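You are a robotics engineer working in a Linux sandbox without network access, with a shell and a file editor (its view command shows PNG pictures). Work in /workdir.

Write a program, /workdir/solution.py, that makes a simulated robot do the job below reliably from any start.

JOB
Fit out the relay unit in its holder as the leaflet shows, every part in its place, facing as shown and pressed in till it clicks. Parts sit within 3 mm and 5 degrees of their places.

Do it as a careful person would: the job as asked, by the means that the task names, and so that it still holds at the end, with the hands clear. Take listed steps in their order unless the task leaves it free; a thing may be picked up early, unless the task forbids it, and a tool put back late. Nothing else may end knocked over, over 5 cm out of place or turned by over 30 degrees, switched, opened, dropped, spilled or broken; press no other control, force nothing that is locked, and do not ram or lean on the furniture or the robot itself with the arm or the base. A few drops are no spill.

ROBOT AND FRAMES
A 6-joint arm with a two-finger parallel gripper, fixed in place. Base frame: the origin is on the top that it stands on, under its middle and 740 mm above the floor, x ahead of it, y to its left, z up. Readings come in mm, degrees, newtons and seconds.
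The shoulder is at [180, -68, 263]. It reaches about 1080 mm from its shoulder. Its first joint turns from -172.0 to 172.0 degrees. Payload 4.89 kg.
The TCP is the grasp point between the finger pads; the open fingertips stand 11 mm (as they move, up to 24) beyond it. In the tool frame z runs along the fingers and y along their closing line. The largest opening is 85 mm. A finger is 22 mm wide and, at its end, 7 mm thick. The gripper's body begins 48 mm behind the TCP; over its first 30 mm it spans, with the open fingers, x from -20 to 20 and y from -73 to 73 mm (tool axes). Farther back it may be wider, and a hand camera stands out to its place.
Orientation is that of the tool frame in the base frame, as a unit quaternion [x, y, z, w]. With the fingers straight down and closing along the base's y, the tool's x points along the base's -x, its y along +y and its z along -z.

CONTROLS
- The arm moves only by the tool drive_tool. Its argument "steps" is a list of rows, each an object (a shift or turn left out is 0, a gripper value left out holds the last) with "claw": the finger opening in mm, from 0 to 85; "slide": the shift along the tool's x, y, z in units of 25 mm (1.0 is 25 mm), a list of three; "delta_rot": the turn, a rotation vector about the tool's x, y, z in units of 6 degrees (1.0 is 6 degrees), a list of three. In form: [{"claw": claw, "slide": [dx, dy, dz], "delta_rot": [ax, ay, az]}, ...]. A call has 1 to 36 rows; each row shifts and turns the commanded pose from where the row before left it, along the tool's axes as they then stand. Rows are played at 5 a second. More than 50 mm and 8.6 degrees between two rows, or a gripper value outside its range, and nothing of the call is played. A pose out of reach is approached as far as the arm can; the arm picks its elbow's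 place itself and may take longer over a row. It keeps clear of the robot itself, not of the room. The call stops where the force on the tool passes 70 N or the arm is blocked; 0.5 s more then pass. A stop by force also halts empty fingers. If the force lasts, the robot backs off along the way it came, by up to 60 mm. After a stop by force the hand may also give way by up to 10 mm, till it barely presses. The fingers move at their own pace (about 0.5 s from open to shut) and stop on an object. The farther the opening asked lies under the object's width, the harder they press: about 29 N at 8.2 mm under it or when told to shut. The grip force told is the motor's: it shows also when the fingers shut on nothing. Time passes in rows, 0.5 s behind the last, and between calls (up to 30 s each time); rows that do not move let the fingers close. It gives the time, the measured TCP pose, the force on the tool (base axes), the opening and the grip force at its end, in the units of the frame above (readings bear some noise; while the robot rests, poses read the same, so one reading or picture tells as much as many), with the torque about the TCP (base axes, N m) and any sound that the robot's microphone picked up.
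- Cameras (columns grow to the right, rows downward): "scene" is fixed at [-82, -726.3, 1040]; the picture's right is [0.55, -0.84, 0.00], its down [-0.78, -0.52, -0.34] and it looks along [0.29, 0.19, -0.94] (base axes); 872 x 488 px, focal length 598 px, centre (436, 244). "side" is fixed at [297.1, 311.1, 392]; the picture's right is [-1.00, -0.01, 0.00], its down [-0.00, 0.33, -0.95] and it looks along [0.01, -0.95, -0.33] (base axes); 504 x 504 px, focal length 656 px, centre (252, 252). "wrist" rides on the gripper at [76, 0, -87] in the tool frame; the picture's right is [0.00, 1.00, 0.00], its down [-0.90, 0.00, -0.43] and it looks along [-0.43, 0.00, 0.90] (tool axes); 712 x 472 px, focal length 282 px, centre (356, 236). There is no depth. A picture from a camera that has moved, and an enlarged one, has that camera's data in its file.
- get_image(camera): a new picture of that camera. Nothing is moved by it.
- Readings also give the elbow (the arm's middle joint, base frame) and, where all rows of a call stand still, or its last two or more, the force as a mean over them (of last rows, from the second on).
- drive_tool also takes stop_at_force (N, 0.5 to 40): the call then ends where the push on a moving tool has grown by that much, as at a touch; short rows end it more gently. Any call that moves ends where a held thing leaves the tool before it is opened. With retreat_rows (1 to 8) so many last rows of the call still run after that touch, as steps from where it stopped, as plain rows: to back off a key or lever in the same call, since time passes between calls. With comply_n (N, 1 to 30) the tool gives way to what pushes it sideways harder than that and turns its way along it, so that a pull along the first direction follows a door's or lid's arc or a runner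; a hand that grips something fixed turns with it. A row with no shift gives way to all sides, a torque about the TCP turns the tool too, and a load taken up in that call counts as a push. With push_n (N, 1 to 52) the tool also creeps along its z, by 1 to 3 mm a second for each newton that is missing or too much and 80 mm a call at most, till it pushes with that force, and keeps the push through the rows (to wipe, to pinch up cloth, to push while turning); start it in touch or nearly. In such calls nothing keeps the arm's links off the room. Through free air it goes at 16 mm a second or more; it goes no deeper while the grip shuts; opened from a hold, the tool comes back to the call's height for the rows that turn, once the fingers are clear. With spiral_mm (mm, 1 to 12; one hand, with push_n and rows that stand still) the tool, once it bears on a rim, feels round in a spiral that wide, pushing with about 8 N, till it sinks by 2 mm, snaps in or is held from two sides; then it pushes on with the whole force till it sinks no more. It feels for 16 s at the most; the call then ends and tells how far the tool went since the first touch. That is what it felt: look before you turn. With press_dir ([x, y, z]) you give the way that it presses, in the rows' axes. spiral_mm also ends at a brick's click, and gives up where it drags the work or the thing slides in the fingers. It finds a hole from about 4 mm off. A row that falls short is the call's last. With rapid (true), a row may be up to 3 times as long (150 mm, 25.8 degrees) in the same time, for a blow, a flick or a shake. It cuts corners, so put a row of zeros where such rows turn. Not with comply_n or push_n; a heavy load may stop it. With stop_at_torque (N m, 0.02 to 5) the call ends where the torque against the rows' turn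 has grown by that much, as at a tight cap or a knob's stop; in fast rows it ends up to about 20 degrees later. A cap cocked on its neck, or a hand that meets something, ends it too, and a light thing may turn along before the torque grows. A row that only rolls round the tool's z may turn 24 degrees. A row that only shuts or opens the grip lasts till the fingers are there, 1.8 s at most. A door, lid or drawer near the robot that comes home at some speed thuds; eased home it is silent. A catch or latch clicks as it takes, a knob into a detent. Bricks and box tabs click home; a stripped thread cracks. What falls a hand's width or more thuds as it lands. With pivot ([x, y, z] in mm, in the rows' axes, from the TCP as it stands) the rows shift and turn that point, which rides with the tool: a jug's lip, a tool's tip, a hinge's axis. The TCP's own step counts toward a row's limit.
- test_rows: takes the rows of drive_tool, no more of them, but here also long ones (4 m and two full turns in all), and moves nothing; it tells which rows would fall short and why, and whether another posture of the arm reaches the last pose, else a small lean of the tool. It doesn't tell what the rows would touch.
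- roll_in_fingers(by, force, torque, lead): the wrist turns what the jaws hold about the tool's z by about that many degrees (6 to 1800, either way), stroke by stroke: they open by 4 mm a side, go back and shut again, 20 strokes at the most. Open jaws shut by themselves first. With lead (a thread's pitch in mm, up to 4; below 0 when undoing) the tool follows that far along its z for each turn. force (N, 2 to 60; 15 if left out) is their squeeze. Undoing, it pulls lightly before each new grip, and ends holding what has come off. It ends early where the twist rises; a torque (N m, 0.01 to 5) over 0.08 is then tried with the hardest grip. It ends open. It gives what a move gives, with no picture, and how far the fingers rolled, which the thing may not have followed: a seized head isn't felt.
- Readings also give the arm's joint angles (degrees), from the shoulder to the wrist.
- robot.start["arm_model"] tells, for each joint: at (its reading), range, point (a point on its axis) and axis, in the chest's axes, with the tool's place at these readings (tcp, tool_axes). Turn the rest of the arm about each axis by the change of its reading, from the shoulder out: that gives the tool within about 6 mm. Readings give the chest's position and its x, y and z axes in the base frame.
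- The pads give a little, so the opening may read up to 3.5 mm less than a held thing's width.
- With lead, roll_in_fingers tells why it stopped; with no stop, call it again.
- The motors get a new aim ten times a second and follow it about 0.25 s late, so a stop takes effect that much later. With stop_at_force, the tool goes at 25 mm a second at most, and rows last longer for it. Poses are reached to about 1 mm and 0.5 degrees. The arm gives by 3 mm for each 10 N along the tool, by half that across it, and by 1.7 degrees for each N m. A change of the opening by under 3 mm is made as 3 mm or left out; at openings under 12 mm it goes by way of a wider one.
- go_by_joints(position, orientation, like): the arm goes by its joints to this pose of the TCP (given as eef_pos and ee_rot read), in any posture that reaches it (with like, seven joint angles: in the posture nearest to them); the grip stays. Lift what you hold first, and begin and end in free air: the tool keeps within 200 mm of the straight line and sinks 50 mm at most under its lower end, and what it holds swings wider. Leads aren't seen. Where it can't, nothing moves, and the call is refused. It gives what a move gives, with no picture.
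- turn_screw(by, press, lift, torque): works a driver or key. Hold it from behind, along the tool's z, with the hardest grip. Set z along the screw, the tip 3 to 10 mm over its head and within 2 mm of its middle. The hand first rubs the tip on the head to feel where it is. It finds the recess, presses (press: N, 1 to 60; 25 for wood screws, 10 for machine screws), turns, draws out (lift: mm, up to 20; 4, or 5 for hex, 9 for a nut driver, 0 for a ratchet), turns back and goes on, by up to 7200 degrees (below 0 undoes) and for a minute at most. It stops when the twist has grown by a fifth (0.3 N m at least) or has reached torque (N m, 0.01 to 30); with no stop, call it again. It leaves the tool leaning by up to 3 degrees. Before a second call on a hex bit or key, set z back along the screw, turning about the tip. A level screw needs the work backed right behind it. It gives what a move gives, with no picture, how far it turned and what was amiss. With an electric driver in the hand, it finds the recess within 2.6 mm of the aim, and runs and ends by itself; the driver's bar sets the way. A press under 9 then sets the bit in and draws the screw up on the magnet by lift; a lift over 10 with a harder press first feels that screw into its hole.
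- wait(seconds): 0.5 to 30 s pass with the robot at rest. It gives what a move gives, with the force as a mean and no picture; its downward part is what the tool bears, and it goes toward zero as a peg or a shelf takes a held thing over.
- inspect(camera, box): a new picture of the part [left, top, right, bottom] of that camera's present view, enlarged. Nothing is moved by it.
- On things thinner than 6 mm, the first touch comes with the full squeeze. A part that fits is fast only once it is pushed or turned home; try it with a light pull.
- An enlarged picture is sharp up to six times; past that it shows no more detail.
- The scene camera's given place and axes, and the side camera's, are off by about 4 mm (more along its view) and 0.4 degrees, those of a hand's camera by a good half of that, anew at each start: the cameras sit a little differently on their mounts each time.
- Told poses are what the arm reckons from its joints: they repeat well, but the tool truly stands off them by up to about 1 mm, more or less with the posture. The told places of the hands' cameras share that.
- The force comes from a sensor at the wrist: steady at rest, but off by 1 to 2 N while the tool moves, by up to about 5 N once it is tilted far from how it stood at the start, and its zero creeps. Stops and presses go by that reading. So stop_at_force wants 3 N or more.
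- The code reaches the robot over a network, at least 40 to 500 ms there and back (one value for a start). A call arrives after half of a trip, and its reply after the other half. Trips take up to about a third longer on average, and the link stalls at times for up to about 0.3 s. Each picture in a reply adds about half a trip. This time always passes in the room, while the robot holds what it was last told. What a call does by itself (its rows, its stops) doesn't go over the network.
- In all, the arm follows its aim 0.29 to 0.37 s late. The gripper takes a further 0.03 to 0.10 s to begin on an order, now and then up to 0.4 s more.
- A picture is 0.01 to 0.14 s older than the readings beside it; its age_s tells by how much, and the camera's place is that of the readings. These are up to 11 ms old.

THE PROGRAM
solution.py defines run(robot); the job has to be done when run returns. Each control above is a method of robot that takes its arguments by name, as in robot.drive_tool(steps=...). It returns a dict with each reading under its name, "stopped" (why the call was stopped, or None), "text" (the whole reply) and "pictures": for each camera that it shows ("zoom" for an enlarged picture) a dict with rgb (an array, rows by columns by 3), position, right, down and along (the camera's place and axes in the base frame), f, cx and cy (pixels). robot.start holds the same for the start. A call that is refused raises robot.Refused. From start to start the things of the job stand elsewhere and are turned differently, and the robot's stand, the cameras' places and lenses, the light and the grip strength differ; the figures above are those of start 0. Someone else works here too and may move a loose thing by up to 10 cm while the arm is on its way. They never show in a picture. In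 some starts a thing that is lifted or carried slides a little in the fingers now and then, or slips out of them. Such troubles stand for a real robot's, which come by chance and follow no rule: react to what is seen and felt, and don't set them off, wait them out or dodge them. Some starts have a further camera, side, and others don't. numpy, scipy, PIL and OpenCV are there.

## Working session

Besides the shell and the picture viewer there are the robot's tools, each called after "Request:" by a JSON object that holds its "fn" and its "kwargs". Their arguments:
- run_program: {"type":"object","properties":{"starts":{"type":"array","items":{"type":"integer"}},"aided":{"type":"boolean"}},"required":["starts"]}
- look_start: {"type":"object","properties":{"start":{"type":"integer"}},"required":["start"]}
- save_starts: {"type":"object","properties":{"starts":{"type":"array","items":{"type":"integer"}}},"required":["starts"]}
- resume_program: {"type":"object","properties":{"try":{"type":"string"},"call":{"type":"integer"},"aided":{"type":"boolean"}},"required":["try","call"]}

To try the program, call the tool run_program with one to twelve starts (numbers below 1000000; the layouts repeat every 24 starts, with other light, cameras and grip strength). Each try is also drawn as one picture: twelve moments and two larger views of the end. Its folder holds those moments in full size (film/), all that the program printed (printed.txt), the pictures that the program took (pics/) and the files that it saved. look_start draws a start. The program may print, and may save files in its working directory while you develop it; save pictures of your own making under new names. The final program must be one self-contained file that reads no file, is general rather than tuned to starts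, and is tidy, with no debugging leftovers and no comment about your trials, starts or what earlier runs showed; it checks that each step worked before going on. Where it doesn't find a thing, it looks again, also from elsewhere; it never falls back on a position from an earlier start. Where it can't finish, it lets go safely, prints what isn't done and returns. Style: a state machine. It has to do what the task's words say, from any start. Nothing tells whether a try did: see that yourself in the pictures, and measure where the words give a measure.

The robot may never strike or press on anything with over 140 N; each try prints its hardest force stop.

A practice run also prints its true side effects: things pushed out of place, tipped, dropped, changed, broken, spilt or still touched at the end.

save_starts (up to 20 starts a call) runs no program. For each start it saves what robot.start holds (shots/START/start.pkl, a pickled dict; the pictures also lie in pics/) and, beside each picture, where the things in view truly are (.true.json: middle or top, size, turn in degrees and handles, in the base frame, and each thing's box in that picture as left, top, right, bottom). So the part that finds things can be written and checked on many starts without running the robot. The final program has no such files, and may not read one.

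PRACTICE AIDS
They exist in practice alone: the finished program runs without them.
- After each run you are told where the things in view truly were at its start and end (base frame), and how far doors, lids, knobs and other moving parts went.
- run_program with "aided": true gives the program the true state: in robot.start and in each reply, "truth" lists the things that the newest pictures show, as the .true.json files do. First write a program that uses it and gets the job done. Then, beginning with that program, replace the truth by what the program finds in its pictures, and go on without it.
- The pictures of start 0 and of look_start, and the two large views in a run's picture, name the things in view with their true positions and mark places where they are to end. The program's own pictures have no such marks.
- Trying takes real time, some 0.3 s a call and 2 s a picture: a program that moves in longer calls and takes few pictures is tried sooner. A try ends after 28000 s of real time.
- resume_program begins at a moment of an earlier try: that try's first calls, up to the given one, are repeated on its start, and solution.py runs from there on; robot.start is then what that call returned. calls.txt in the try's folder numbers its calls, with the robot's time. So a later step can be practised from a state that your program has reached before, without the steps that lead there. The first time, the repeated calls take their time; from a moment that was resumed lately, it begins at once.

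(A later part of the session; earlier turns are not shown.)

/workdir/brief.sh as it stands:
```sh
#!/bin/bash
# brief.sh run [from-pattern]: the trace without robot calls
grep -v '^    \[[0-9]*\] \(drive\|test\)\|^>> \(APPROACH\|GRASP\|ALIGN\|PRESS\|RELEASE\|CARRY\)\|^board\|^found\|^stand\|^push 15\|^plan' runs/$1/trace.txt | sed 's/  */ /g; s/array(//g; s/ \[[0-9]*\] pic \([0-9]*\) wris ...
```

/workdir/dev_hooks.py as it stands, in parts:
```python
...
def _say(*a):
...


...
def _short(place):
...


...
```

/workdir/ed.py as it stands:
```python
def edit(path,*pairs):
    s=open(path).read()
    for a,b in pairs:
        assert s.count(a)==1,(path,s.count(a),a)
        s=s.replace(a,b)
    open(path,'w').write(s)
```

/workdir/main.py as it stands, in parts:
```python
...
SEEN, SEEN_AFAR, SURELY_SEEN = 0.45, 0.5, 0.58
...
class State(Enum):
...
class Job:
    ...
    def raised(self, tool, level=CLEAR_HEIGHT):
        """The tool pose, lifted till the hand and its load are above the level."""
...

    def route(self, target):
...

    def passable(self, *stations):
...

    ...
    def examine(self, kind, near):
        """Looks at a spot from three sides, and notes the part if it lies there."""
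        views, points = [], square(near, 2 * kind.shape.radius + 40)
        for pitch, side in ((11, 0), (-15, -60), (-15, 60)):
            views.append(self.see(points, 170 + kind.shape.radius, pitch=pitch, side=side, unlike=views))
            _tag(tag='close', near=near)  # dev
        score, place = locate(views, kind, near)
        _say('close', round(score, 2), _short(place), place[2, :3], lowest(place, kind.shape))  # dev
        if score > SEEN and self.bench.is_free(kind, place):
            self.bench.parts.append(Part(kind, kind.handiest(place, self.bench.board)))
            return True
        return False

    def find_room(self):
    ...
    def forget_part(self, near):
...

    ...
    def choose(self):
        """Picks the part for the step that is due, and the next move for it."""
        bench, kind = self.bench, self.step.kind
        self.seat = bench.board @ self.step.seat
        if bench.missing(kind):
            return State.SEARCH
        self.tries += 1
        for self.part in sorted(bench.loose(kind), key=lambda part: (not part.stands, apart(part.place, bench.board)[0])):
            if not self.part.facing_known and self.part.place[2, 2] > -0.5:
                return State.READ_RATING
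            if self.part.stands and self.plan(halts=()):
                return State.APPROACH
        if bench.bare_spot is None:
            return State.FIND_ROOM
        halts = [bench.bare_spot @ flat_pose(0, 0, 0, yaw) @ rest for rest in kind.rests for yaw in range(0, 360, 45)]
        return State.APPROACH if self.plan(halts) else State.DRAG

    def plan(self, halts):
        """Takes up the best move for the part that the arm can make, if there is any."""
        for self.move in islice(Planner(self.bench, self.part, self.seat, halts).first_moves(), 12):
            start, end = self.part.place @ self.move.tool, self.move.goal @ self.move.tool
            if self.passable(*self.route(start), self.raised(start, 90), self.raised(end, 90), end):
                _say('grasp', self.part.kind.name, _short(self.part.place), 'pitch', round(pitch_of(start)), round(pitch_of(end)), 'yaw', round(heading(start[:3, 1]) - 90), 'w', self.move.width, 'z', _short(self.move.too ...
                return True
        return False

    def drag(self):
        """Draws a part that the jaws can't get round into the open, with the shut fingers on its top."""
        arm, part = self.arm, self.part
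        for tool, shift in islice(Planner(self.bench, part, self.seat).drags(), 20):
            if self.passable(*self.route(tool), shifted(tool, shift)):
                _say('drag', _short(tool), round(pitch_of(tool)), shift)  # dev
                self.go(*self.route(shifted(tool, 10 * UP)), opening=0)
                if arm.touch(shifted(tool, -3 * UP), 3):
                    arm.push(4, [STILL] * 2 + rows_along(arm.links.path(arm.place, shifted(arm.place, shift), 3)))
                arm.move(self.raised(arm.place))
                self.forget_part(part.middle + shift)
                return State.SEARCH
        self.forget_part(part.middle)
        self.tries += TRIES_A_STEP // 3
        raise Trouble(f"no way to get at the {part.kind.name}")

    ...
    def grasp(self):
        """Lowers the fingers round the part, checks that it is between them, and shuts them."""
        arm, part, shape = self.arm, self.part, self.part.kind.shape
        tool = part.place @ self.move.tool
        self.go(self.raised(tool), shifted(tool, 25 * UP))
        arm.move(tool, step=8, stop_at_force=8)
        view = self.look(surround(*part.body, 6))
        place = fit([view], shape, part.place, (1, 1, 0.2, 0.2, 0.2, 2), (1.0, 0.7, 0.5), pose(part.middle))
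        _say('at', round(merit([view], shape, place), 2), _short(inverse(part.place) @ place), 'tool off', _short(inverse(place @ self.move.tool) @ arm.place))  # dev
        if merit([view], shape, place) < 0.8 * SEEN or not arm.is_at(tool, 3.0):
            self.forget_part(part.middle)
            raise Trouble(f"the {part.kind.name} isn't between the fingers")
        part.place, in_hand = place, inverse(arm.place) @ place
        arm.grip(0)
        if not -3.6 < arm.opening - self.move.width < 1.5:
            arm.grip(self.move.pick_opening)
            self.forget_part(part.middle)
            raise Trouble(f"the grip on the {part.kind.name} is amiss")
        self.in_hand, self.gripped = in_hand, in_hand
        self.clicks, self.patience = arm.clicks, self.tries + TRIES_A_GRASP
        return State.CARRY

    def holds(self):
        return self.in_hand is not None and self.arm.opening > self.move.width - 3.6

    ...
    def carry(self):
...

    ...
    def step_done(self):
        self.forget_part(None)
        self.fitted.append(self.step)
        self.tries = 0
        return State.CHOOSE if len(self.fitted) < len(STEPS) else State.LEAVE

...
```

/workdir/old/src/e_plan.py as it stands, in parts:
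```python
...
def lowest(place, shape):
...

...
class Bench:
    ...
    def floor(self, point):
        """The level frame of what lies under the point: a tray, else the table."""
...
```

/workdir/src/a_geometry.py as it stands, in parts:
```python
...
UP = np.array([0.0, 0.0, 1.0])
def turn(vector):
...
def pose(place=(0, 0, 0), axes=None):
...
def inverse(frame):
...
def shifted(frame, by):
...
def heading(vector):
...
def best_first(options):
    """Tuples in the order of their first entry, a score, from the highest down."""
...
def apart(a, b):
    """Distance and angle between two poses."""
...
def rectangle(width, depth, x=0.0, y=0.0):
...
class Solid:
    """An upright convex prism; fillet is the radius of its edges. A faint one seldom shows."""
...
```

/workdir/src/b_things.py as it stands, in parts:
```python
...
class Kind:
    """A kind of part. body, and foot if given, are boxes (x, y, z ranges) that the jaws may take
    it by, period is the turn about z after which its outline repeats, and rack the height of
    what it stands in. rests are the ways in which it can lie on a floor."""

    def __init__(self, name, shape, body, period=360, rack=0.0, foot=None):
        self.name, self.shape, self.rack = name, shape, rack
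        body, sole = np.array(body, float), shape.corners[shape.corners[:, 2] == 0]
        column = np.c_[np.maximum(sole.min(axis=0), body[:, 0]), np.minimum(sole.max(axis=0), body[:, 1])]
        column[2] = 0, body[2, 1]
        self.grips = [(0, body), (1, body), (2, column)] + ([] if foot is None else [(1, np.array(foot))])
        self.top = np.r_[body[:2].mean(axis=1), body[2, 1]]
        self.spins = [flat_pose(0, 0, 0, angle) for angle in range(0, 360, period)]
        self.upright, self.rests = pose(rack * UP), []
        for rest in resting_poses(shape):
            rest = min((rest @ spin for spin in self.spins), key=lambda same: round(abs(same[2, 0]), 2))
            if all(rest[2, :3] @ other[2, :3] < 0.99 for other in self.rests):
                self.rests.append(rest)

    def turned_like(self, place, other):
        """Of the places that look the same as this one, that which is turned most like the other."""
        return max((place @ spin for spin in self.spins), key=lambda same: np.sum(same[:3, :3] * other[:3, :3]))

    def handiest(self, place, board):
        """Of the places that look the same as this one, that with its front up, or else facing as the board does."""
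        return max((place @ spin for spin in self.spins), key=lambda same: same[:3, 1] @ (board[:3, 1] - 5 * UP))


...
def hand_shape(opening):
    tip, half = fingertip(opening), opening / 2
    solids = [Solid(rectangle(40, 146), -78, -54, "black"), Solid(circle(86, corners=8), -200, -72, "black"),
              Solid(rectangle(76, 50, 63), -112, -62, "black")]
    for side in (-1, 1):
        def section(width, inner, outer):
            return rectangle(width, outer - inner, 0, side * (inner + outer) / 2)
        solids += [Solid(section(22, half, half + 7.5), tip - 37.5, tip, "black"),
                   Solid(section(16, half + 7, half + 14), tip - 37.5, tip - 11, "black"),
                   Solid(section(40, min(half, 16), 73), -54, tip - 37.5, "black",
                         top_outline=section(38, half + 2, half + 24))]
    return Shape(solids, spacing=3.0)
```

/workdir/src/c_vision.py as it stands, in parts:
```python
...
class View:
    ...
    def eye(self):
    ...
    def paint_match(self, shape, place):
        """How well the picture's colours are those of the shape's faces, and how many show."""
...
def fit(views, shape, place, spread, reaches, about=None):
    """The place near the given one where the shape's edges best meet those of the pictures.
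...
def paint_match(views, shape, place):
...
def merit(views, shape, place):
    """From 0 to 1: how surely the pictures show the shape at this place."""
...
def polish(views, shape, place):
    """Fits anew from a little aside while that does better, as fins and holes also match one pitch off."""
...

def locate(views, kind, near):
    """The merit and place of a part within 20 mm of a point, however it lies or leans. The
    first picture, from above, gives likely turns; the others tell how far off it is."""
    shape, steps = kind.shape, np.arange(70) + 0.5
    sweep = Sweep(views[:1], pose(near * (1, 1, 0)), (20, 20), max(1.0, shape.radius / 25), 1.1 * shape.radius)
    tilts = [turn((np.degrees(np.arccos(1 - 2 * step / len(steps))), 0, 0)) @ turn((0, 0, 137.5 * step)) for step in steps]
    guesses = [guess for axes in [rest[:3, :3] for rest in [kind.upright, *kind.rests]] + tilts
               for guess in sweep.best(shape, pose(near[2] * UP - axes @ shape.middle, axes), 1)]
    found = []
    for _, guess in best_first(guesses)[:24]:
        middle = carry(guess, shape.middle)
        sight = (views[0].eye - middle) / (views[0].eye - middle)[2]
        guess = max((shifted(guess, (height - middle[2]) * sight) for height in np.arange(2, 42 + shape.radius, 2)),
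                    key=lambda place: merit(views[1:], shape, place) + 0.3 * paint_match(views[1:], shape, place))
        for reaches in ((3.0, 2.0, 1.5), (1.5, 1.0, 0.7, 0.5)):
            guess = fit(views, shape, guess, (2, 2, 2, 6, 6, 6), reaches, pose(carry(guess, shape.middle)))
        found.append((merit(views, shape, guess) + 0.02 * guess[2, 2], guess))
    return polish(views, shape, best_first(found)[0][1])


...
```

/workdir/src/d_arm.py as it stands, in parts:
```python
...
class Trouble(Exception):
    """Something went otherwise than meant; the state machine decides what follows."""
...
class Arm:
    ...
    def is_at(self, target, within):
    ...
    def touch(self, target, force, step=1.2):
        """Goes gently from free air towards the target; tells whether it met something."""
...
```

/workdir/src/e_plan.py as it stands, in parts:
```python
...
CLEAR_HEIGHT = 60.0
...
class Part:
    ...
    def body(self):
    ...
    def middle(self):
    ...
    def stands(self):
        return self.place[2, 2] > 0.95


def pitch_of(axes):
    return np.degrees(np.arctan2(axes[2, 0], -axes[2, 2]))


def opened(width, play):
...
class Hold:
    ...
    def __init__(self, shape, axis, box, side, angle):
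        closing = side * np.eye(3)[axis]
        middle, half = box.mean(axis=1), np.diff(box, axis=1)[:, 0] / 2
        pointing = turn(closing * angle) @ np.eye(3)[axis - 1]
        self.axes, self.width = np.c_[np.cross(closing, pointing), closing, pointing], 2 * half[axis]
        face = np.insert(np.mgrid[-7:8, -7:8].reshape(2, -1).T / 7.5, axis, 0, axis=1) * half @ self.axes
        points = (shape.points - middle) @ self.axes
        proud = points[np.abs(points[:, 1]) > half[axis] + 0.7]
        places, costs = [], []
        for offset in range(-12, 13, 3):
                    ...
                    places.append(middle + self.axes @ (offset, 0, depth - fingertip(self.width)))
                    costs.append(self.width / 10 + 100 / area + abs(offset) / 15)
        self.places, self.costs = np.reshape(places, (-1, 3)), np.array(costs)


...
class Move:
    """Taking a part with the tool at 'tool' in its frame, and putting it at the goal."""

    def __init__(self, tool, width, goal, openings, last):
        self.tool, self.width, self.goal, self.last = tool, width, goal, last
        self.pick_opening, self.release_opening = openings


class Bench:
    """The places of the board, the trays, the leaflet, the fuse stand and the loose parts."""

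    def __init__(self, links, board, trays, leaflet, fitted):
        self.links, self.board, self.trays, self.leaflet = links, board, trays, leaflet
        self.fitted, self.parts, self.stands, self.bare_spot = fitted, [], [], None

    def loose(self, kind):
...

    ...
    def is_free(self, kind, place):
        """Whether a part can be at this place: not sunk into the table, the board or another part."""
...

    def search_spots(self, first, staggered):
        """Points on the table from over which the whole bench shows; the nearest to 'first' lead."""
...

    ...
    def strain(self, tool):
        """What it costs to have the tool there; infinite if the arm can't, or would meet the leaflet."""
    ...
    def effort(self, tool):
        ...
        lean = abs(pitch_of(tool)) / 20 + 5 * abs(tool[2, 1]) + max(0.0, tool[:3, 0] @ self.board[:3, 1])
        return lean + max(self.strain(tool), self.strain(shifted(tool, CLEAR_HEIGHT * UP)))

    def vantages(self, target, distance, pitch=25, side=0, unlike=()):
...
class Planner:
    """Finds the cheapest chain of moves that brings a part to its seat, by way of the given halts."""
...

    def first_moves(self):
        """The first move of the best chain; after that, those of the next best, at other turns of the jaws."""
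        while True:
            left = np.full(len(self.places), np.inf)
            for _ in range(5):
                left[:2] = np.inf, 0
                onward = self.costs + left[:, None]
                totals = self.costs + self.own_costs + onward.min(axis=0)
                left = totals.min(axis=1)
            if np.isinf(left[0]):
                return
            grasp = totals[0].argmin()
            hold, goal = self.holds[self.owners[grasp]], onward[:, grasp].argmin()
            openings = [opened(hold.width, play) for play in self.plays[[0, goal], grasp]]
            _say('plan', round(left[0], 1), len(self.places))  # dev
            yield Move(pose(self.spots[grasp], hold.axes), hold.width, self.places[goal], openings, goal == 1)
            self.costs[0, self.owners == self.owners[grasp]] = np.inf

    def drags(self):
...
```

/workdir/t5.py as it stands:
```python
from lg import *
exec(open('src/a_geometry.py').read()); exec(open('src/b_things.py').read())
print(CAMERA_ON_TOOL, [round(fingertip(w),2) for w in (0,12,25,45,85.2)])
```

View /workdir/v/a.png

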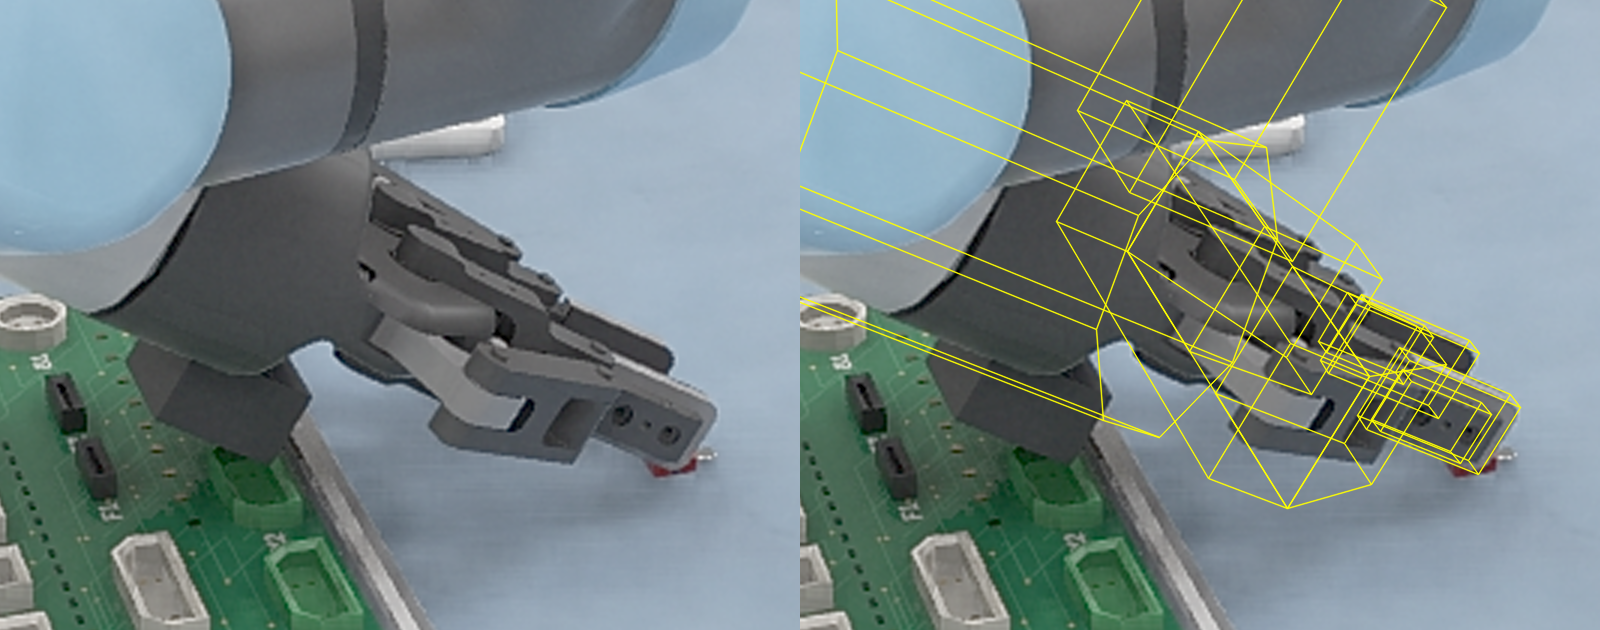

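```bash
cd /workdir; for s in 186 164; do echo == $s; ./brief.sh 032_start$s 200 | sed -n '/MISHAP/,$p' | grep -v '^search\|^tray\|^clutter' | head -70; done
```

```text
== 186
MISHAP [ 241.89 -595.38 65.19 27.88 15.56 -119.81] 26.123663081063377
Trouble in CARRY: the red fuse slipped from the fingers
>> RECOVER F2
>> CHOOSE F2
>> SEARCH F2
#13 search [(0.98, [ 293., -596., 30.])), (0.98, [ 293., -596., 30.])), (0.98, [ 293., -596., 30.])), (0.98, [ 293., -596., 30.])), (0.68, [ 288., -603., 37.])), (0.68, [ 288., -603., 37.])), (0.63, [
#14 #15 #16 close 0.86 [ 303.22 -594.35 22.2 73.24 -64.48 -61.62] [ 0.02 1. -0.02] 18.897859512631868
>> CHOOSE F2
>> READ_RATING F2
#17 hover 0.86 [-0.03 0.22 -0.71 0.2 0.48 -0.09]
nought -1
>> CHOOSE F2
>> FIND_ROOM F2
#18 clutter 0.27144054
>> CHOOSE F2
>> DRAG F2
drag [ 295.64 -599.81 50.79 102.01 132.95 -13.43] -15 [-15.59 9. 0. ]
>> SEARCH F2
#19 search [(0.94, [ 286., -591., 30.])), (0.94, [ 286., -591., 30.])), (0.94, [ 286., -591., 30.])), (0.94, [ 286., -591., 30.])), (0.65, [ 280., -592., 36.])), (0.63, [ 286., -591., 36.])), (0.63, [
#20 #21 #22 close 0.92 [ 295.05 -589.26 22.39 -64.99 -76.22 76.78] [-0.01 -1. -0. ] 19.549248729268218
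>> CHOOSE F2
>> READ_RATING F2
#23 hover 0.85 [-0.04 0.13 0.34 0.2 0.12 -0.03]
nought -1
>> CHOOSE F2
grasp red fuse [ 294.72 -589.36 22.26 73.09 -62.42 -61.74] pitch 25 25 yaw 10 w 19.0 z [ 0. 25.53 7.47] last False goal up [-0. 1. -0.]
#24 hover 0.98 [-0.15 0.45 -0.26 -0.03 0.2 0. ]
#25 at 0.97 [-0.19 -0.08 0.06 0.01 0.19 -0. ] tool off [-0.52 -0.09 -0.65 0.39 -0.1 0.07]
>> SET_DOWN F2
#26 held 0.99 [-0.1 -0.2 0.4] [-0.1 0.6 0.3]
down [ 0.13 0.57 -0.32 0.04 0.16 0.22]
>> CHOOSE F2
grasp red fuse [ 109.47 -555.45 2.38 41.83 -100.94 -100.78] pitch 0 0 yaw -45 w 19.0 z [ 0. 24.6 12.75] last False goal up [-0. 1. -0.]
#27 hover 0.84 [ 0.89 -0.25 -0.28 -0.02 0.93 -0.03]
#28 at 0.87 [ 0.1 -0.05 -0.02 -0.06 -0.13 -0. ] tool off [-0.19 -0.04 -0.51 0.18 -0.15 -0.3 ]
Trouble in GRASP: the grip on the red fuse is amiss
>> RECOVER F2
>> CHOOSE F2
>> SEARCH F2
#29 search [(0.83, [ 106., -546., 6.])), (0.83, [ 106., -546., 6.])), (0.82, [ 106., -546., 6.])), (0.81, [ 107., -546., 6.])), (0.59, [ 109., -544., 40.])), (0.54, [ 108., -547., 30.])), (0.54, [ 108
#30 #31 #32 close 0.78 [ 112.54 -552.7 1.84 -82.57 -31.83 36.03] [-0.03 -1. 0.06] -0.7110879244745139
>> CHOOSE F2
>> READ_RATING F2
#33 hover 0.87 [-0.16 0.14 0.44 -0.2 0.37 -0.14]
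nought -1
>> CHOOSE F2
grasp red fuse [ 112.1 -552.49 1.73 37.83 -98.78 -103.46] pitch -2 -5 yaw -47 w 19.0 z [ 0. 25.02 11.93] last False goal up [-0. 1. -0.]
#34 hover 0.85 [-0.01 -0.11 -0.09 0.08 0.07 -0.06]
#35 at 0.88 [-0.21 0.1 -0.1 0.09 0.14 -0.02] tool off [ 0.19 -0.59 -0.23 0.09 -0.21 0.37]
Trouble in GRASP: the grip on the red fuse is amiss
>> RECOVER F2
>> CHOOSE F2
>> SEARCH F2
#36 search [(0.78, [ 102., -550., 6.])), (0.78, [ 102., -550., 7.])), (0.77, [ 103., -550., 7.])), (0.77, [ 103., -550., 7.])), (0.49, [ 104., -551., 30.])), (0.49, [ 104., -551., 30.])), (0.48, [ 104
#37 #38 #39 close 0.84 [ 107.84 -556.88 1.61 38.93 -99.6 -105.34] [-0.01 1. 0.05] -0.8344361409980849
>> CHOOSE F2
>> READ_RATING F2
#40 hover 0.88 [ 0.19 -0.04 -0.06 -0.22 -0.39 0.02]
nought -1
>> CHOOSE F2
grasp red fuse [ 108.02 -556.81 1.65 39.32 -99.57 -104.92] pitch -2 -5 yaw -47 w 19.0 z [ 0. 25.02 11.93] last False goal up [-0. 1. -0.]
#41 hover 0.86 [ 0.02 -0.07 -0.11 0.09 -0.27 -0.02]
#42 at 0.88 [ 0.09 0.13 -0.15 0.09 -0.12 0.01] tool off [ 0.64 0.28 -0.09 0.01 -0.15 0.02]
Trouble in GRASP: the grip on the red fuse is amiss
>> RECOVER F2
>> CHOOSE F2
>> SEARCH F2
#43 search [(0.76, [ 111., -547., 7.])), (0.76, [ 111., -547., 7.])), (0.76, [ 111., -547., 7.])), (0.76, [ 111., -547., 7.])), (0.66, [ 111., -548., 37.])), (0.66, [ 111., -548., 37.])), (0.65, [ 111
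#44 #45 #46 close 0.84 [ 115.93 -553.96 2.61 -86.7 -29.19 29.28] [-0. -1. -0.] -0.15790039532324585
>> CHOOSE F2
== 164
MISHAP [ 121.1 -768.36 70.02 -17.64 -17.42 -90.39] -22.155131732087547
Trouble in CARRY: the red fuse slipped from the fingers
>> RECOVER F2
>> CHOOSE F2
>> SEARCH F2
#13 search [(0.73, [ 119., -914., 13.])), (0.67, [ 119., -908., 14.])), (0.67, [ 119., -908., 14.])), (0.63, [ 120., -911., 16.])), (0.6, [ 120., -905., 13.])), (0.6, [ 120., -905., 13.])), (0.59, [ 1
#14 #15 #16 close 0.8 [ 119.5 -914.4 -3.54 0.27 0.49 -91.28] [-0.01 -0. 1. ] -3.5967376834936204
#17 search []
#18 search [(0.68, [ 121., -913., 13.])), (0.68, [ 121., -913., 13.])), (0.68, [ 122., -913., 13.])), (0.68, [ 122., -913., 13.])), (0.68, [ 122., -913., 13.])), (0.68, [ 122., -913., 13.])), (0.58, [
#19 search [(0.94, [ 119., -915., 13.])), (0.94, [ 119., -915., 13.])), (0.94, [ 119., -915., 13.])), (0.85, [ 119., -916., 13.])), (0.85, [ 119., -916., 13.])), (0.85, [ 119., -916., 13.])), (0.85, [
#20 search []
#21 search []
#22 search []
#23 search [(0.5, [ 424., -487., 36.])), (0.5, [ 424., -487., 36.])), (0.47, [ 428., -490., 14.])), (0.47, [ 428., -490., 14.])), (0.46, [ 430., -484., 14.])), (0.46, [ 430., -484., 14.])), (0.46, [ 4
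#24 #25 #26 close 0.26 [ 410.43 -486.47 35.98 -65.27 0.32 -164.59] [ 0.68 -0.02 0.73] 31.044994021797173
#27 search []
#28 search []
#29 search []
Trouble in SEARCH: no red fuse is to be seen
>> SURVEY F2
#30 tray [ 170.32 -859.74 -1.65 0.2 0.39 -91.57]
#31 tray [ 238.57 -266.81 -1.7 -0.16 -0.02 -83.09]
>> CHOOSE F2
>> READ_RATING F2
#32 hover 0.79 [ 1.52 1.66 -1.17 -1.42 -0.03 2.09]
nought 0
#33 hover 0.69 [ 4.14 -3.97 -0.09 -0.03 -0.05 0.54]
nought 0
#34 hover 0.53 [-4.85 -3.82 -0.13 -0.01 0.03 -0.91]
nought 0
>> CHOOSE F2
grasp red fuse [ 113.06 -912.01 5.76 -1.44 1.45 -91.61] pitch -5 -5 yaw -92 w 5.4 z [-1.86 0. 34.01] last True goal up [-0. -0. 1.]
#35 hover 0.63 [-2.08 5.83 0.09 0.34 -0.07 3.48]
>> CHOOSE F2
grasp red fuse [ 118.94 -910.09 5.66 -1.18 1.17 -88.13] pitch -5 -5 yaw -88 w 5.4 z [-2.25 0. 38.49] last True goal up [-0. -0. 1.]
#36 hover 0.6 [-0.21 0.17 -0.1 0.08 0.04 -0.12]
#37 at 0.43 [-0.74 0.37 -0.06 -0.02 -0.01 -0.06] tool off [-0.04 -0.03 0.05 0.3 0.03 0.08]
Trouble in GRASP: the grip on the red fuse is amiss
>> RECOVER F2
>> CHOOSE F2
>> SEARCH F2
#38 search [(0.89, [ 112., -916., 6.])), (0.89, [ 112., -916., 6.])), (0.89, [ 112., -916., 6.])), (0.89, [ 112., -916., 6.])), (0.58, [ 111., -910., 17.])), (0.55, [ 112., -916., 14.])), (0.5, [ 118.
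#39 #40 #41 close 0.87 [ 103.38 -916.38 6.83 69.66 74.15 70.77] [ 0. 1. -0.05] 3.1460610899827928
>> CHOOSE F2
>> READ_RATING F2
#42 hover 0.93 [ 0.03 0.02 -0.1 0.04 0.2 0.01]
nought 0
#43 hover 0.95 [ 0.12 0.27 -0.01 -0.02 0.05 0.04]
nought 0
#44 hover 0.94 [ 0.74 0.32 0.24 0.21 -0.15 0.02]
nought 0
>> CHOOSE F2
>> FIND_ROOM F2
#45 clutter 0.29605857
>> CHOOSE F2
grasp red fuse [ 103.53 -917.26 6.21 -72.78 68.57 -65.14] pitch 3 0 yaw 4 w 19.0 z [ 0. -24.6 12.75] last False goal up [-0. -1. -0.]
#46 hover 0.94 [-0.73 -0.19 0.13 0.07 -0.37 -0. ]
#47 at 0.97 [-0.15 0.02 0.1 -0. -0.19 -0.01] tool off [-0.14 0.79 0.14 0.16 0.26 0.28]
Trouble in GRASP: the grip on the red fuse is amiss
>> RECOVER F2
>> CHOOSE F2
>> SEARCH F2
#48 search [(0.93, [ 111., -945., 6.])), (0.9, [ 111., -945., 6.])), (0.9, [ 111., -945., 6.])), (0.9, [ 111., -945., 7.])), (0.72, [ 110., -938., 13.])), (0.68, [ 112., -944., 17.])), (0.65, [ 112., 
#49 #50 #51 close 0.87 [ 102.44 -946.9 5.91 63.27 79.32 78.68] [ 0.01 1. -0.01] 2.9292409272327196
>> CHOOSE F2
>> READ_RATING F2
#52 hover 0.95 [ 0.45 0.02 -0.75 0.14 0.69 -0.07]
nought 0
#53 hover 0.95 [ 0.16 0.02 0.65 -0.02 -0.51 0.01]
nought 0
```

View /workdir/start0/pics/000_scene.png

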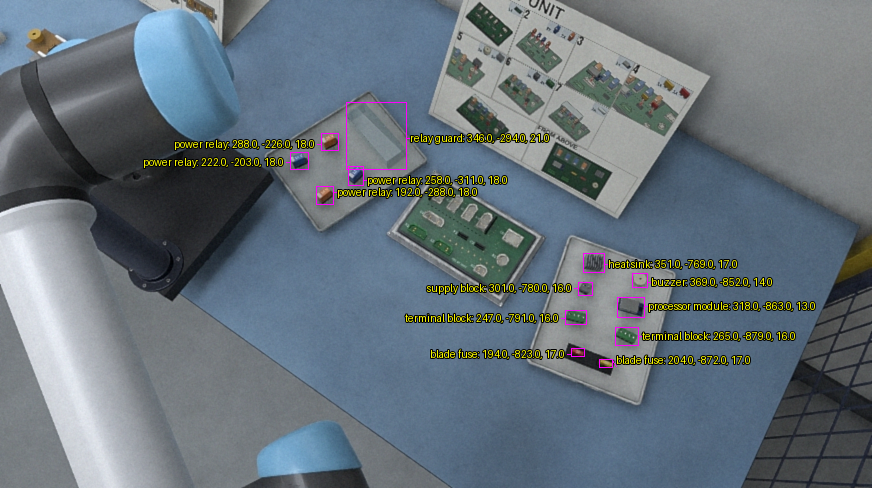

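```bash
cd /workdir; for s in 158 40; do echo == $s; ./brief.sh 032_start$s 170 | sed -n '/MISHAP/,$p' | grep -v '^search\|^tray\|^clutter\|search \[\|^>> \(CHOOSE\|RECOVER\|SEARCH\|READ\|SET\)\|^nought\|hover' | head -42; done; cat t29.py | head -50
```

```text
== 158
MISHAP [ 225.61 -678.79 83.65 27.53 23.02 -97.38] 31.530830929432504
Trouble in CARRY: the red fuse slipped from the fingers
#14 #15 #16 close 0.89 [ 181.72 -780.51 2.64 -30.15 112.22 -107.62] [-0.01 -1. -0.04] -0.9007942951138945
>> FIND_ROOM F2
#18 clutter 0.35643077
grasp red fuse [ 181.63 -780.32 2.5 89.94 23.87 23.91] pitch 2 0 yaw -60 w 19.0 z [ 0. 23.85 0.75] last False goal up [ 0. 1. -0.]
#20 at 0.92 [ 0.05 -0.09 0.13 0.02 -0.2 -0. ] tool off [ 0.19 -0.54 -0.17 0.05 0.03 -0.1 ]
Trouble in CARRY: stopped in row 7: the held thing left the tool; the commanded pose is now the measured one
#22 #23 #24 close 0.88 [ 92.3 -744.08 2.59 -50.61 92.52 -91.13] [-0.01 -1. -0.01] -0.382624019744346
grasp red fuse [ 92.34 -743.49 2.22 -50.06 92.77 -91.81] pitch 0 0 yaw -33 w 19.0 z [ 0. -24.6 12.75] last False goal up [-0. -1. -0.]
#27 at 0.92 [-0.07 0.02 0.06 -0.01 -0.26 -0.02] tool off [ 0.39 0.1 -0.51 0.05 0.33 0.19]
Trouble in GRASP: the grip on the red fuse is amiss
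#29 #30 #31 close 0.88 [ 74.07 -713.9 3.18 -43.34 104.73 -100.56] [ 0.03 -1. -0.05] -0.7481375120625562
grasp red fuse [ 74.14 -713.49 2.73 -43.53 104.09 -100.48] pitch -2 -5 yaw -46 w 19.0 z [ 0. -25.28 16.56] last False goal up [-0. -1. -0.]
#34 at 0.94 [-0.06 0.02 -0.15 0.03 0.05 0.04] tool off [-0.06 -0.23 0.44 0.24 -0.23 -0.28]
#35 held 0.99 [-0.1 -0.4 0.1] [-0. -0.7 0.4]
down [ 0.38 0.15 -0.03 0.04 -0.39 0.04]
grasp red fuse [ 91.02 -598.66 2.92 -69.29 69.45 -69.29] pitch 60 -30 yaw 0 w 19.0 z [ 0. -20.07 29.52] last True goal up [-0. -0. 1.]
#37 at 0.78 [ 0.07 0.07 0.14 0.02 -0.05 -0.01] tool off [ 6.71 -0.05 -3.68 -0.08 -0.26 0.25]
Trouble in GRASP: the red fuse isn't between the fingers
#39 #40 #41 close 0.86 [ 90.87 -597.69 2.67 -70.42 69.59 -68.78] [ 0.01 -1. -0.02] -0.41523579035932334
grasp red fuse [ 90.63 -597.73 2.49 -70.38 69.29 -68.65] pitch 1 0 yaw 1 w 19.0 z [ 0. -24.6 12.75] last False goal up [-0. -1. -0.]
#44 at 0.92 [ 0.13 -0.01 0.4 0.02 -0.09 0.01] tool off [ 0.78 0.16 -0.09 0. -0.01 0.14]
#45 held 0.99 [0. 0. 0.] [ 0. 0.3 -0.1]
down [ 0.18 0.49 -0.2 -0.06 -0.12 0.28]
grasp red fuse [ 91.02 -598.66 2.92 -69.29 69.45 -69.29] pitch 60 -30 yaw 0 w 19.0 z [ 0. -20.07 29.52] last True goal up [-0. -0. 1.]
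#47 at 0.78 [ 0.18 0.1 0.2 0.02 -0.04 -0.01] tool off [ 7.24 -1.2 -4.07 -0.02 0.27 -0.17]
Trouble in GRASP: the red fuse isn't between the fingers
#49 #50 #51 close 0.83 [ 90.58 -598.73 2.91 -69.88 70.26 -68.57] [-0. -1. -0.02] -0.20451313709511654
grasp red fuse [ 90.38 -598.5 2.5 -69.78 70.05 -68.64] pitch 61 -30 yaw 0 w 19.0 z [ 0. -20.45 30.17] last True goal up [-0. -0. 1.]
#54 at 0.79 [-0.13 0.03 0.16 0.03 0.05 -0. ] tool off [ 8.18 -0.55 -4.93 0.06 -0.06 0.11]
Trouble in GRASP: the red fuse isn't between the fingers
#56 #57 #58 close 0.8 [ 90.41 -598.74 2.75 69.07 73.63 64.5 ] [-0.07 1. -0.06] -1.7859673527461677
grasp red fuse [ 90.26 -598.69 2.91 -75.04 69.37 -69.76] pitch -2 -5 yaw 1 w 19.0 z [ 0. -25.5 10.52] last False goal up [-0. -1. -0.]
#61 at 0.89 [-0.11 -0.04 0.23 0.02 0.49 0.09] tool off [ 0.07 -0.15 -0.12 0.13 -0.33 -0.32]
Trouble in GRASP: the grip on the red fuse is amiss
#63 #64 #65 close 0.88 [ 83.27 -615.04 2.11 73.36 63.1 62.51] [-0. 1. -0.01] -0.7336866584709298
grasp red fuse [ 82.12 -615.01 1.86 -65.42 75.58 -75.39] pitch 0 0 yaw -8 w 19.0 z [ 0. -23.85 12.75] last False goal up [-0. -1. -0.]
#68 at 0.92 [ 0.14 0.01 0.13 -0.03 0. 0.01] tool off [ 0.21 -0.48 0.84 -0.02 0.41 0.07]
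#69 held 0.99 [ 0. -0.5 0. ] [ 0. 0.3 -0.2]
down [0.52 0.61 0.24 0.12 0.18 0.27]
grasp red fuse [ 91.02 -598.66 2.92 -69.29 69.45 -69.29] pitch 60 -30 yaw 0 w 19.0 z [ 0. -20.07 29.52] last True goal up [-0. -0. 1.]
== 40
MISHAP [ 245.03 -640.44 77.17 -11.46 -13.75 -77.07] -16.946869060052208
Trouble in CARRY: the red fuse slipped from the fingers
#17 #18 #19 close 0.82 [ 284.3 -829.78 13.62 -77.71 63.29 78.23] [-1. 0. 0.] 4.12766415595272
>> FIND_ROOM F2
#21 clutter 0.37217054
grasp red fuse [ 284.72 -829.92 12.95 -60.62 -74.09 -60.53] pitch 0 0 yaw -78 w 5.4 z [16.93 0. 0.75] last False goal up [ 1. -0. 0.]
#23 at 0.93 [ 0. 0.01 -0.26 0.11 0.01 -0.05] tool off [ 0.48 0. 0.31 0.1 0.13 -0.13]
Trouble in CARRY: stopped in row 5: the held thing left the tool; the commanded pose is now the measured one
#25 #26 #27 close 0.92 [ 313.78 -852.4 6.02 -87.65 -15.13 15. ] [ 0.01 -1. 0.02] 3.4299785394760884
grasp red fuse [ 313.92 -852.96 5.56 -87.78 -15.14 15.12] pitch 1 0 yaw -71 w 19.0 z [ 0. -23.85 12.75] last False goal up [ 0. -1. 0.]
#30 at 0.94 [ 0.05 -0.12 -0.5 -0.02 0.04 0.02] tool off [ 0.56 -0.25 0.67 0.37 -0.07 -0.13]
#31 held 0.99 [-0. -0.3 0. ] [ 0.1 -0.4 -0.2]
down [-0.53 0.88 -0.66 -0.08 -0.16 -0.16]
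grasp red fuse [ 107.52 -554.53 3.3 -84.74 -35.24 35.19] pitch 0 0 yaw -45 w 19.0 z [ 0. -23.1 12.75] last False goal up [ 0. -1. 0.]
#33 at 0.87 [ 0.13 0.16 0.02 0.01 -0.29 0. ] tool off [ 0.22 0.19 0.09 -0.23 -0.08 0.22]
#34 held 0.99 [ 0. 0.3 -0. ] [-0.1 0.6 0.4]
down [-0.24 0.48 -0.12 0.16 0.05 -0.34]
grasp red fuse [ 107.52 -554.53 3.3 -84.74 -35.24 35.19] pitch 0 0 yaw -45 w 19.0 z [ 0. -23.1 12.75] last False goal up [ 0. -1. 0.]
#36 at 0.87 [ 0. 0.07 -0.24 0.01 -0.16 0. ] tool off [-0.05 -0.43 -0.15 0.25 0.48 0.22]
#37 held 0.99 [ 0. -0.4 0. ] [0.1 0.5 0. ]
down [ 0.07 0.44 -0.54 0.08 -0.32 -0.3 ]
grasp red fuse [ 107.52 -554.53 3.3 -84.74 -35.24 35.19] pitch 0 0 yaw -45 w 19.0 z [ 0. -23.1 12.75] last False goal up [ 0. -1. 0.]
#39 at 0.88 [ 0.13 0.09 -0.11 0. -0.04 -0. ] tool off [ 0.46 0.02 -0.75 -0.02 -0.16 0.15]
#40 held 1.0 [0.1 0.1 0. ] [-0.1 0.6 0.2]
down [-0.32 0.34 0.08 0.03 -0.11 0.05]
grasp red fuse [ 107.52 -554.53 3.3 -84.74 -35.24 35.19] pitch 0 0 yaw -45 w 19.0 z [ 0. -23.1 12.75] last False goal up [ 0. -1. 0.]
#42 at 0.87 [ 0.09 0.09 -0.25 0.01 -0.17 -0.01] tool off [-0.09 -0.69 0.04 -0.07 -0.13 -0.1 ]
#43 held 0.99 [ 0. -0.5 -0. ] [0.1 0.6 0.1]
down [-0.06 0.53 -0.4 0.15 0.07 -0.05]
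grasp red fuse [ 107.52 -554.53 3.3 -84.74 -35.24 35.19] pitch 0 0 yaw -45 w 19.0 z [ 0. -23.1 12.75] last False goal up [ 0. -1. 0.]
#45 at 0.88 [-0. 0.13 -0.24 0.06 0.02 -0. ] tool off [ 0.32 0.26 -0.58 0. -0.22 -0.21]
#46 held 0.99 [0.1 0.3 0. ] [-0. 1.6 -0.3]
down [ 0.55 0.15 0.38 0.11 -0.12 -0.05]
grasp red fuse [ 107.52 -554.53 3.3 -84.74 -35.24 35.19] pitch 0 0 yaw -45 w 19.0 z [ 0. -23.1 12.75] last False goal up [ 0. -1. 0.]
#48 at 0.87 [-0.24 0.14 -0.13 0.04 0.16 -0.01] tool off [-0.26 0.15 -0.3 -0.19 0.02 -0.26]
#49 held 0.99 [0.1 0.3 0. ] [-0.1 0.7 0.1]
down [ 0.21 0.45 -0.01 0.18 -0.18 0.09]
grasp red fuse [ 107.52 -554.53 3.3 -84.74 -35.24 35.19] pitch 0 0 yaw -45 w 19.0 z [ 0. -23.1 12.75] last False goal up [ 0. -1. 0.]
#51 at 0.87 [-0.16 0.16 0.1 0.05 0.22 -0. ] tool off [ 0.84 0.24 0.45 0.1 0.34 -0.29]
#52 held 0.99 [0. 0.2 0.1] [-0. 0.6 -0.1]
down [-0.28 0.27 -0.73 0.19 0.23 -0.24]
grasp red fuse [ 107.52 -554.53 3.3 -84.74 -35.24 35.19] pitch 0 0 yaw -45 w 19.0 z [ 0. -23.1 12.75] last False goal up [ 0. -1. 0.]
from t21 import *
def case(r,upto,place,others=True):
    b=bench_of(r,upto); st=STEPS[upto]; kind=st.kind
    b.parts=[]; part=Part(kind,kind.handiest(pose(place[:3],turn(place[3:])),b.board)); b.parts.append(part)
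    b.bare_spot=b.board@pose((0,-170,0))
    halts=[b.bare_spot@flat_pose(0,0,0,yaw)@r for r in kind.rests for yaw in range(0,360,45)]
    p=Planner(b,part,b.board@st.seat,halts); print(r,kind.name,'in board',carry(inverse(b.board),part.middle),'in leaflet',carry(inverse(b.leaflet),part.middle),'grasps',np.isfinite(p.costs[0]).sum())
    m=next(p.first_moves(),None)
    if m: tell(b,part,m)
    t=time.time(); d=list(islice(p.drags(),20)); print("   drags",len(d),[(round(pitch_of(s)),e@b.board[:3,:3]) for s,e in d[:7:3]],round(time.time()-t))
    return b,part,p
if __name__=='__main__':
    case('021_start1',7,[397.53,-640.29,18.5,-28.01,177.56,-0.37])
    case('021_start2',5,[278.53,-627.3,22.54,-90.32,12.13,-9.84])
    case('021_start2',5,[277.45,-631.51,27.88,-108.36,19.07,-16.3])
    case('021_start1',5,[207.37,-959.73,10.,-88.93,-40.82,78.91])
    case('021_start1',5,[208.09,-955.99,6.2,-74.86,-60.01,60.4])
    case('021_start1',6,[257.19,-670.05,29.99,-67.61,73.26,65.07])
```

```bash
cd /workdir; mkdir -p old/v31 && cp -r src main.py old/v31/ && cat > /tmp/e1.py <<'E'
from ed import edit
edit('src/b_things.py',
('''              Solid(rectangle(76, 50, 63), -112, -62, "black")]''',
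 '''              Solid(rectangle(76, 50, 63), -112, -62, "black"), Solid(rectangle(24, 36, -42), -120, -78, "black")]'''),
('''        self.top = np.r_[body[:2].mean(axis=1), body[2, 1]]
''','''        self.top, core = np.r_[body[:2].mean(axis=1), body[2, 1]], pose(body.mean(axis=1))
        self.flips = [core @ pose(axes=turn(180 * axis)) @ inverse(core) for axis in np.eye(3)]
'''),
('''    what it stands in. rests are the ways in which it can lie on a floor."""''',
 '''    what it stands in. rests are the ways in which it can lie on a floor, and flips the half
    turns that leave its body where it is."""'''))
edit('src/c_vision.py',
('''def locate(views, kind, near):
    """The merit and place of a part within 20 mm of a point, however it lies or leans. The
    first picture, from above, gives likely turns; the others tell how far off it is."""
    shape, steps = kind.shape, np.arange(70) + 0.5
''','''def locate(views, kind, near):
    """The (merit, place) that a part may have within 20 mm of a point, however it lies or leans, the
    best first. The first picture, from above, gives likely turns; the others tell how far off it is."""
    def refined(place):
        for reaches in ((3.0, 2.0, 1.5), (1.5, 1.0, 0.7, 0.5)):
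            place = fit(views, shape, place, (2, 2, 2, 6, 6, 6), reaches, pose(carry(place, shape.middle)))
        return merit(views, shape, place) + 0.02 * place[2, 2], place

    shape, steps = kind.shape, np.arange(70) + 0.5
'''),
('''        guess = max((shifted(guess, (height - middle[2]) * sight) for height in np.arange(2, 42 + shape.radius, 2)),
                    key=lambda place: merit(views[1:], shape, place) + 0.3 * paint_match(views[1:], shape, place))
        for reaches in ((3.0, 2.0, 1.5), (1.5, 1.0, 0.7, 0.5)):
            guess = fit(views, shape, guess, (2, 2, 2, 6, 6, 6), reaches, pose(carry(guess, shape.middle)))
        found.append((merit(views, shape, guess) + 0.02 * guess[2, 2], guess))
    return polish(views, shape, best_first(found)[0][1])
''','''        places = [shifted(guess, (height - middle[2]) * sight) for height in np.arange(2, 42 + shape.radius, 2)]
        found.append(refined(max(places, key=lambda place: merit(views[1:], shape, place) + 0.3 * paint_match(views[1:], shape, place))))
    _, best = best_first(found)[0]
    return best_first(found + [refined(best @ flip) for flip in kind.flips])
'''))
edit('src/e_plan.py',
('''100 / area + abs(offset) / 15)''','''100 / area + (offset / 6) ** 2)'''),
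('''        return self.place[2, 2] > 0.95
''','''        return self.place[2, 2] > 0.95

    @property
    def lies_flat(self):
        return np.ptp(carry(self.place, self.kind.shape.corners)[:, 2]) < 8
'''),
('''    """Taking a part with the tool at 'tool' in its frame, and putting it at the goal."""

    def __init__(self, tool, width, goal, openings, last):
        self.tool, self.width, self.goal, self.last = tool, width, goal, last
        self.pick_opening, self.release_opening = openings
''','''    """Taking a part with the tool at 'tool' in its frame, and putting it at the goal. ends are
    the numbers of the two places in the planner's list."""

    def __init__(self, planner, grasp, ends):
        hold = planner.holds[planner.owners[grasp]]
        self.grasp, self.ends, self.last = grasp, ends, ends[1] == 1
        self.tool, self.width, self.goal = pose(planner.spots[grasp], hold.axes), hold.width, planner.places[ends[1]]
        self.pick, self.put = (planner.places[end] @ self.tool for end in ends)
        self.pick_opening, self.release_opening = (opened(hold.width, planner.plays[end, grasp]) for end in ends)
'''),
('''    """The places of the board, the trays, the leaflet, the fuse stand and the loose parts."""
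''','''    """The places of the board, the trays, the leaflet, the fuse stand and the loose parts.
    setbacks are the tool poses at which a grasp has failed."""
'''),
('''        self.fitted, self.parts, self.stands, self.bare_spot = fitted, [], [], None
''','''        self.fitted, self.parts, self.stands, self.setbacks, self.bare_spot = fitted, [], [], [], None
'''),
('''    def search_spots(self''','''    def is_parked(self, part):
        return self.bare_spot is not None and apart(part.place, self.bare_spot)[0] < 30

    def search_spots(self'''),
('''        return lean + max(self.strain(tool), self.strain(shifted(tool, CLEAR_HEIGHT * UP)))
''','''        failures = sum(np.all(np.abs(tool - setback) < (0.2, 0.2, 0.2, 15)) for setback in self.setbacks)
        return lean + 5 * failures + max(self.strain(tool), self.strain(shifted(tool, CLEAR_HEIGHT * UP)))
'''),
('''    def first_moves(self):
        """The first move of the best chain; after that, those of the next best, at other turns of the jaws."""
        while True:
            left = np.full(len(self.places), np.inf)
            for _ in range(5):
                left[:2] = np.inf, 0
                onward = self.costs + left[:, None]
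                totals = self.costs + self.own_costs + onward.min(axis=0)
                left = totals.min(axis=1)
            if np.isinf(left[0]):
                return
            grasp = totals[0].argmin()
            hold, goal = self.holds[self.owners[grasp]], onward[:, grasp].argmin()
            openings = [opened(hold.width, play) for play in self.plays[[0, goal], grasp]]
            _say('plan', round(left[0], 1), len(self.places))  # dev
            yield Move(pose(self.spots[grasp], hold.axes), hold.width, self.places[goal], openings, goal == 1)
            self.costs[0, self.owners == self.owners[grasp]] = np.inf
''','''    def best_chain(self):
        """The moves of the best chain, if there is one. A part whose facing isn't known goes to a halt first."""
        left = np.full(len(self.places), np.inf)
        for _ in range(5):
            left[:2] = np.inf, 0
            onward = self.costs + left[:, None]
            left = (self.costs + self.own_costs + onward.min(axis=0)).min(axis=1)
        chain, here = [], 0
        while here != 1:
            first = 1 if chain or self.part.facing_known else 2
            totals = self.costs[here] + self.own_costs + onward[first:].min(axis=0, initial=np.inf)
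            if np.isinf(totals.min()):
                return []
            goal = first + onward[first:, totals.argmin()].argmin()
            chain.append(Move(self, totals.argmin(), (here, goal)))
            here = goal
        _say('plan', round(left[0], 1), len(self.places), [(int(m.ends[1]), round(pitch_of(m.pick)), round(heading(m.pick[:3, 1]) - 90)) for m in chain])  # dev
        return chain

    def bar(self, end, grasp):
        """Rules out this turn of the jaws at one of the places."""
        self.costs[end, self.owners == self.owners[grasp]] = np.inf
'''))
edit('main.py',
('''        score, place = locate(views, kind, near)
        _say('close', round(score, 2), _short(place), place[2, :3], lowest(place, kind.shape))  # dev
        if score > SEEN and self.bench.is_free(kind, place):
            self.bench.parts.append(Part(kind, kind.handiest(place, self.bench.board)))
            return True
        return False
''','''        for _, place in locate(views, kind, near):
            if self.bench.is_free(kind, place):
                score, place = polish(views, kind.shape, place)
                _say('close', round(score, 2), _short(place), place[2, :3], lowest(place, kind.shape))  # dev
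                if score > SURELY_SEEN:
                    self.bench.parts.append(Part(kind, kind.handiest(place, self.bench.board)))
                return score > SURELY_SEEN
        return False
'''),
('''            if not self.part.facing_known and self.part.place[2, 2] > -0.5:
                return State.READ_RATING
''','''            top_shows = self.part.stands or (bench.is_parked(self.part) and self.part.place[2, 2] > -0.5)
            if top_shows and not self.part.facing_known:
                return State.READ_RATING
'''),
('''        """Takes up the best move for the part that the arm can make, if there is any."""
        for self.move in islice(Planner(self.bench, self.part, self.seat, halts).first_moves(), 12):
            start, end = self.part.place @ self.move.tool, self.move.goal @ self.move.tool
            if self.passable(*self.route(start), self.raised(start, 90), self.raised(end, 90), end):
                _say('grasp', self.part.kind.name, _short(self.part.place), 'pitch', round(pitch_of(start)), round(pitch_of(end)), 'yaw', round(heading(start[:3, 1]) - 90), 'w', self.move.width, 'z', _short(self.move.tool)[:3], 'last', self.move.last, 'goal up', self.move.goal[2, :3])  # dev
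                return True
        return False
''','''        """Takes up the first move of the best chain that the arm can go through with, if there is any."""
        planner = Planner(self.bench, self.part, self.seat, halts)
        for chain in islice(iter(planner.best_chain, []), 40):
            for move in chain:
                if not self.passable(*self.route(move.pick), self.raised(move.pick, 90), self.raised(move.put, 90), move.put):
                    planner.bar(move.ends[0 if self.passable(*self.route(move.put)) else 1], move.grasp)
                    break
            else:
                self.move = chain[0]
                _say('grasp', self.part.kind.name, _short(self.part.place), 'pitch', round(pitch_of(self.move.pick)), round(pitch_of(self.move.put)), 'yaw', round(heading(self.move.pick[:3, 1]) - 90), 'w', self.move.width, 'z', _short(self.move.tool)[:3], 'last', self.move.last, 'goal up', self.move.goal[2, :3], 'chain', len(chain))  # dev
                return True
        return False
'''),
('''        arm.move(tool, step=8, stop_at_force=8)
        view''','''        arm.move(tool, step=8, stop_at_force=8)
        down = arm.is_at(tool, 3.0)
        if down and part.lies_flat:
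            arm.touch(shifted(tool, -4 * UP), 3)
        view'''),
('''        if merit([view], shape, place) < 0.8 * SEEN or not arm.is_at(tool, 3.0):
            self.forget_part(part.middle)
            raise Trouble(f"the {part.kind.name} isn't between the fingers")
''','''        if not down or merit([view], shape, place) < 0.8 * SEEN:
            self.give_up_grasp(f"the {part.kind.name} isn't between the fingers")
'''),
('''            self.forget_part(part.middle)
            raise Trouble(f"the grip on the {part.kind.name} is amiss")
''','''            self.give_up_grasp(f"the grip on the {part.kind.name} is amiss")
'''),
('''    def holds(self):''','''    def give_up_grasp(self, reason):
        self.bench.setbacks.append(self.move.pick)
        self.forget_part(self.part.middle)
        raise Trouble(reason)

    def holds(self):'''),
('''        """Lowers the fingers round the part, checks that it is between them, and shuts them."""''',
 '''        """Lowers the fingers round the part (round a flat one, till they touch the floor), checks
        that it is between them, and shuts them."""'''),
('''        self.tries = 0
        return State.CHOOSE if''','''        self.tries, self.bench.setbacks = 0, []
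        return State.CHOOSE if'''))
E
python3 /tmp/e1.py 2>&1 || PYTHONPATH=. python3 /tmp/e1.py; ./build.sh main.py; cat t21.py
```

```text
1995 solution.py
from lib import *
import lib
lib._say=lambda *a: print('   ',*a)
def bench_of(r,upto):
    L=load(r); s=int(r.split('start')[1])%24
    links=Links(pickle.load(open(f'shots/{s}/start.pkl','rb')))
    z=[z for z in L if z.get('tag')=='over'][0]; board=[z for z in L if z.get('step')][-1]['board']; v=hand_view(z)
    trays=[t for _,t in Sweep([v], board, (450, 250), 6, 170).best(TRAY_AFAR, np.eye(4), 2, (-90, 90))]
    leaf=Sweep([v], board @ pose((0, 190, 0)), (200, 90), 4, 220).best(LEAFLET_FOOT, np.eye(4), 1, (-30, 30))[0][1]
    b=Bench(links,board,trays,leaf,STEPS[:upto])
    places={}
    for z in L:
        if z.get('place') is not None: places.setdefault(z['step'],z['place'])
    b.parts=[Part(s.kind,places[s.name]) for s in STEPS[upto:] if s.name in places]
    if 'F2' in places: b.stands=[pose((places['F1'][:3,3]+places['F2'][:3,3])/2*(1,1,0)+4*UP,places['F1'][:3,:3])]
    return b
def tell(b,part,m):
    print('      pitch',round(pitch_of(part.place@m.tool)),round(pitch_of(m.goal@m.tool)),'w',m.width,'tool',m.tool[:3,3].round(1),'open',m.pick_opening,m.release_opening,'last',m.last,'goal up',m.goal[2,:3].round(1),'cam',(m.goal@m.tool)[:3,0]@b.board[:3,:3])
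if __name__=='__main__':
    b=bench_of('016_start14',0); b.fitted=[]
    for st in STEPS:
        part=b.parts[0]; t=time.time(); holds_of(st.kind); t1=time.time(); p=Planner(b,part,b.board@st.seat); m=next(p.first_moves())
        print(st.name,len(p.owners),round(t1-t,1),round(time.time()-t1,1)); tell(b,part,m)
        b.parts.pop(0); b.fitted.append(st)
```

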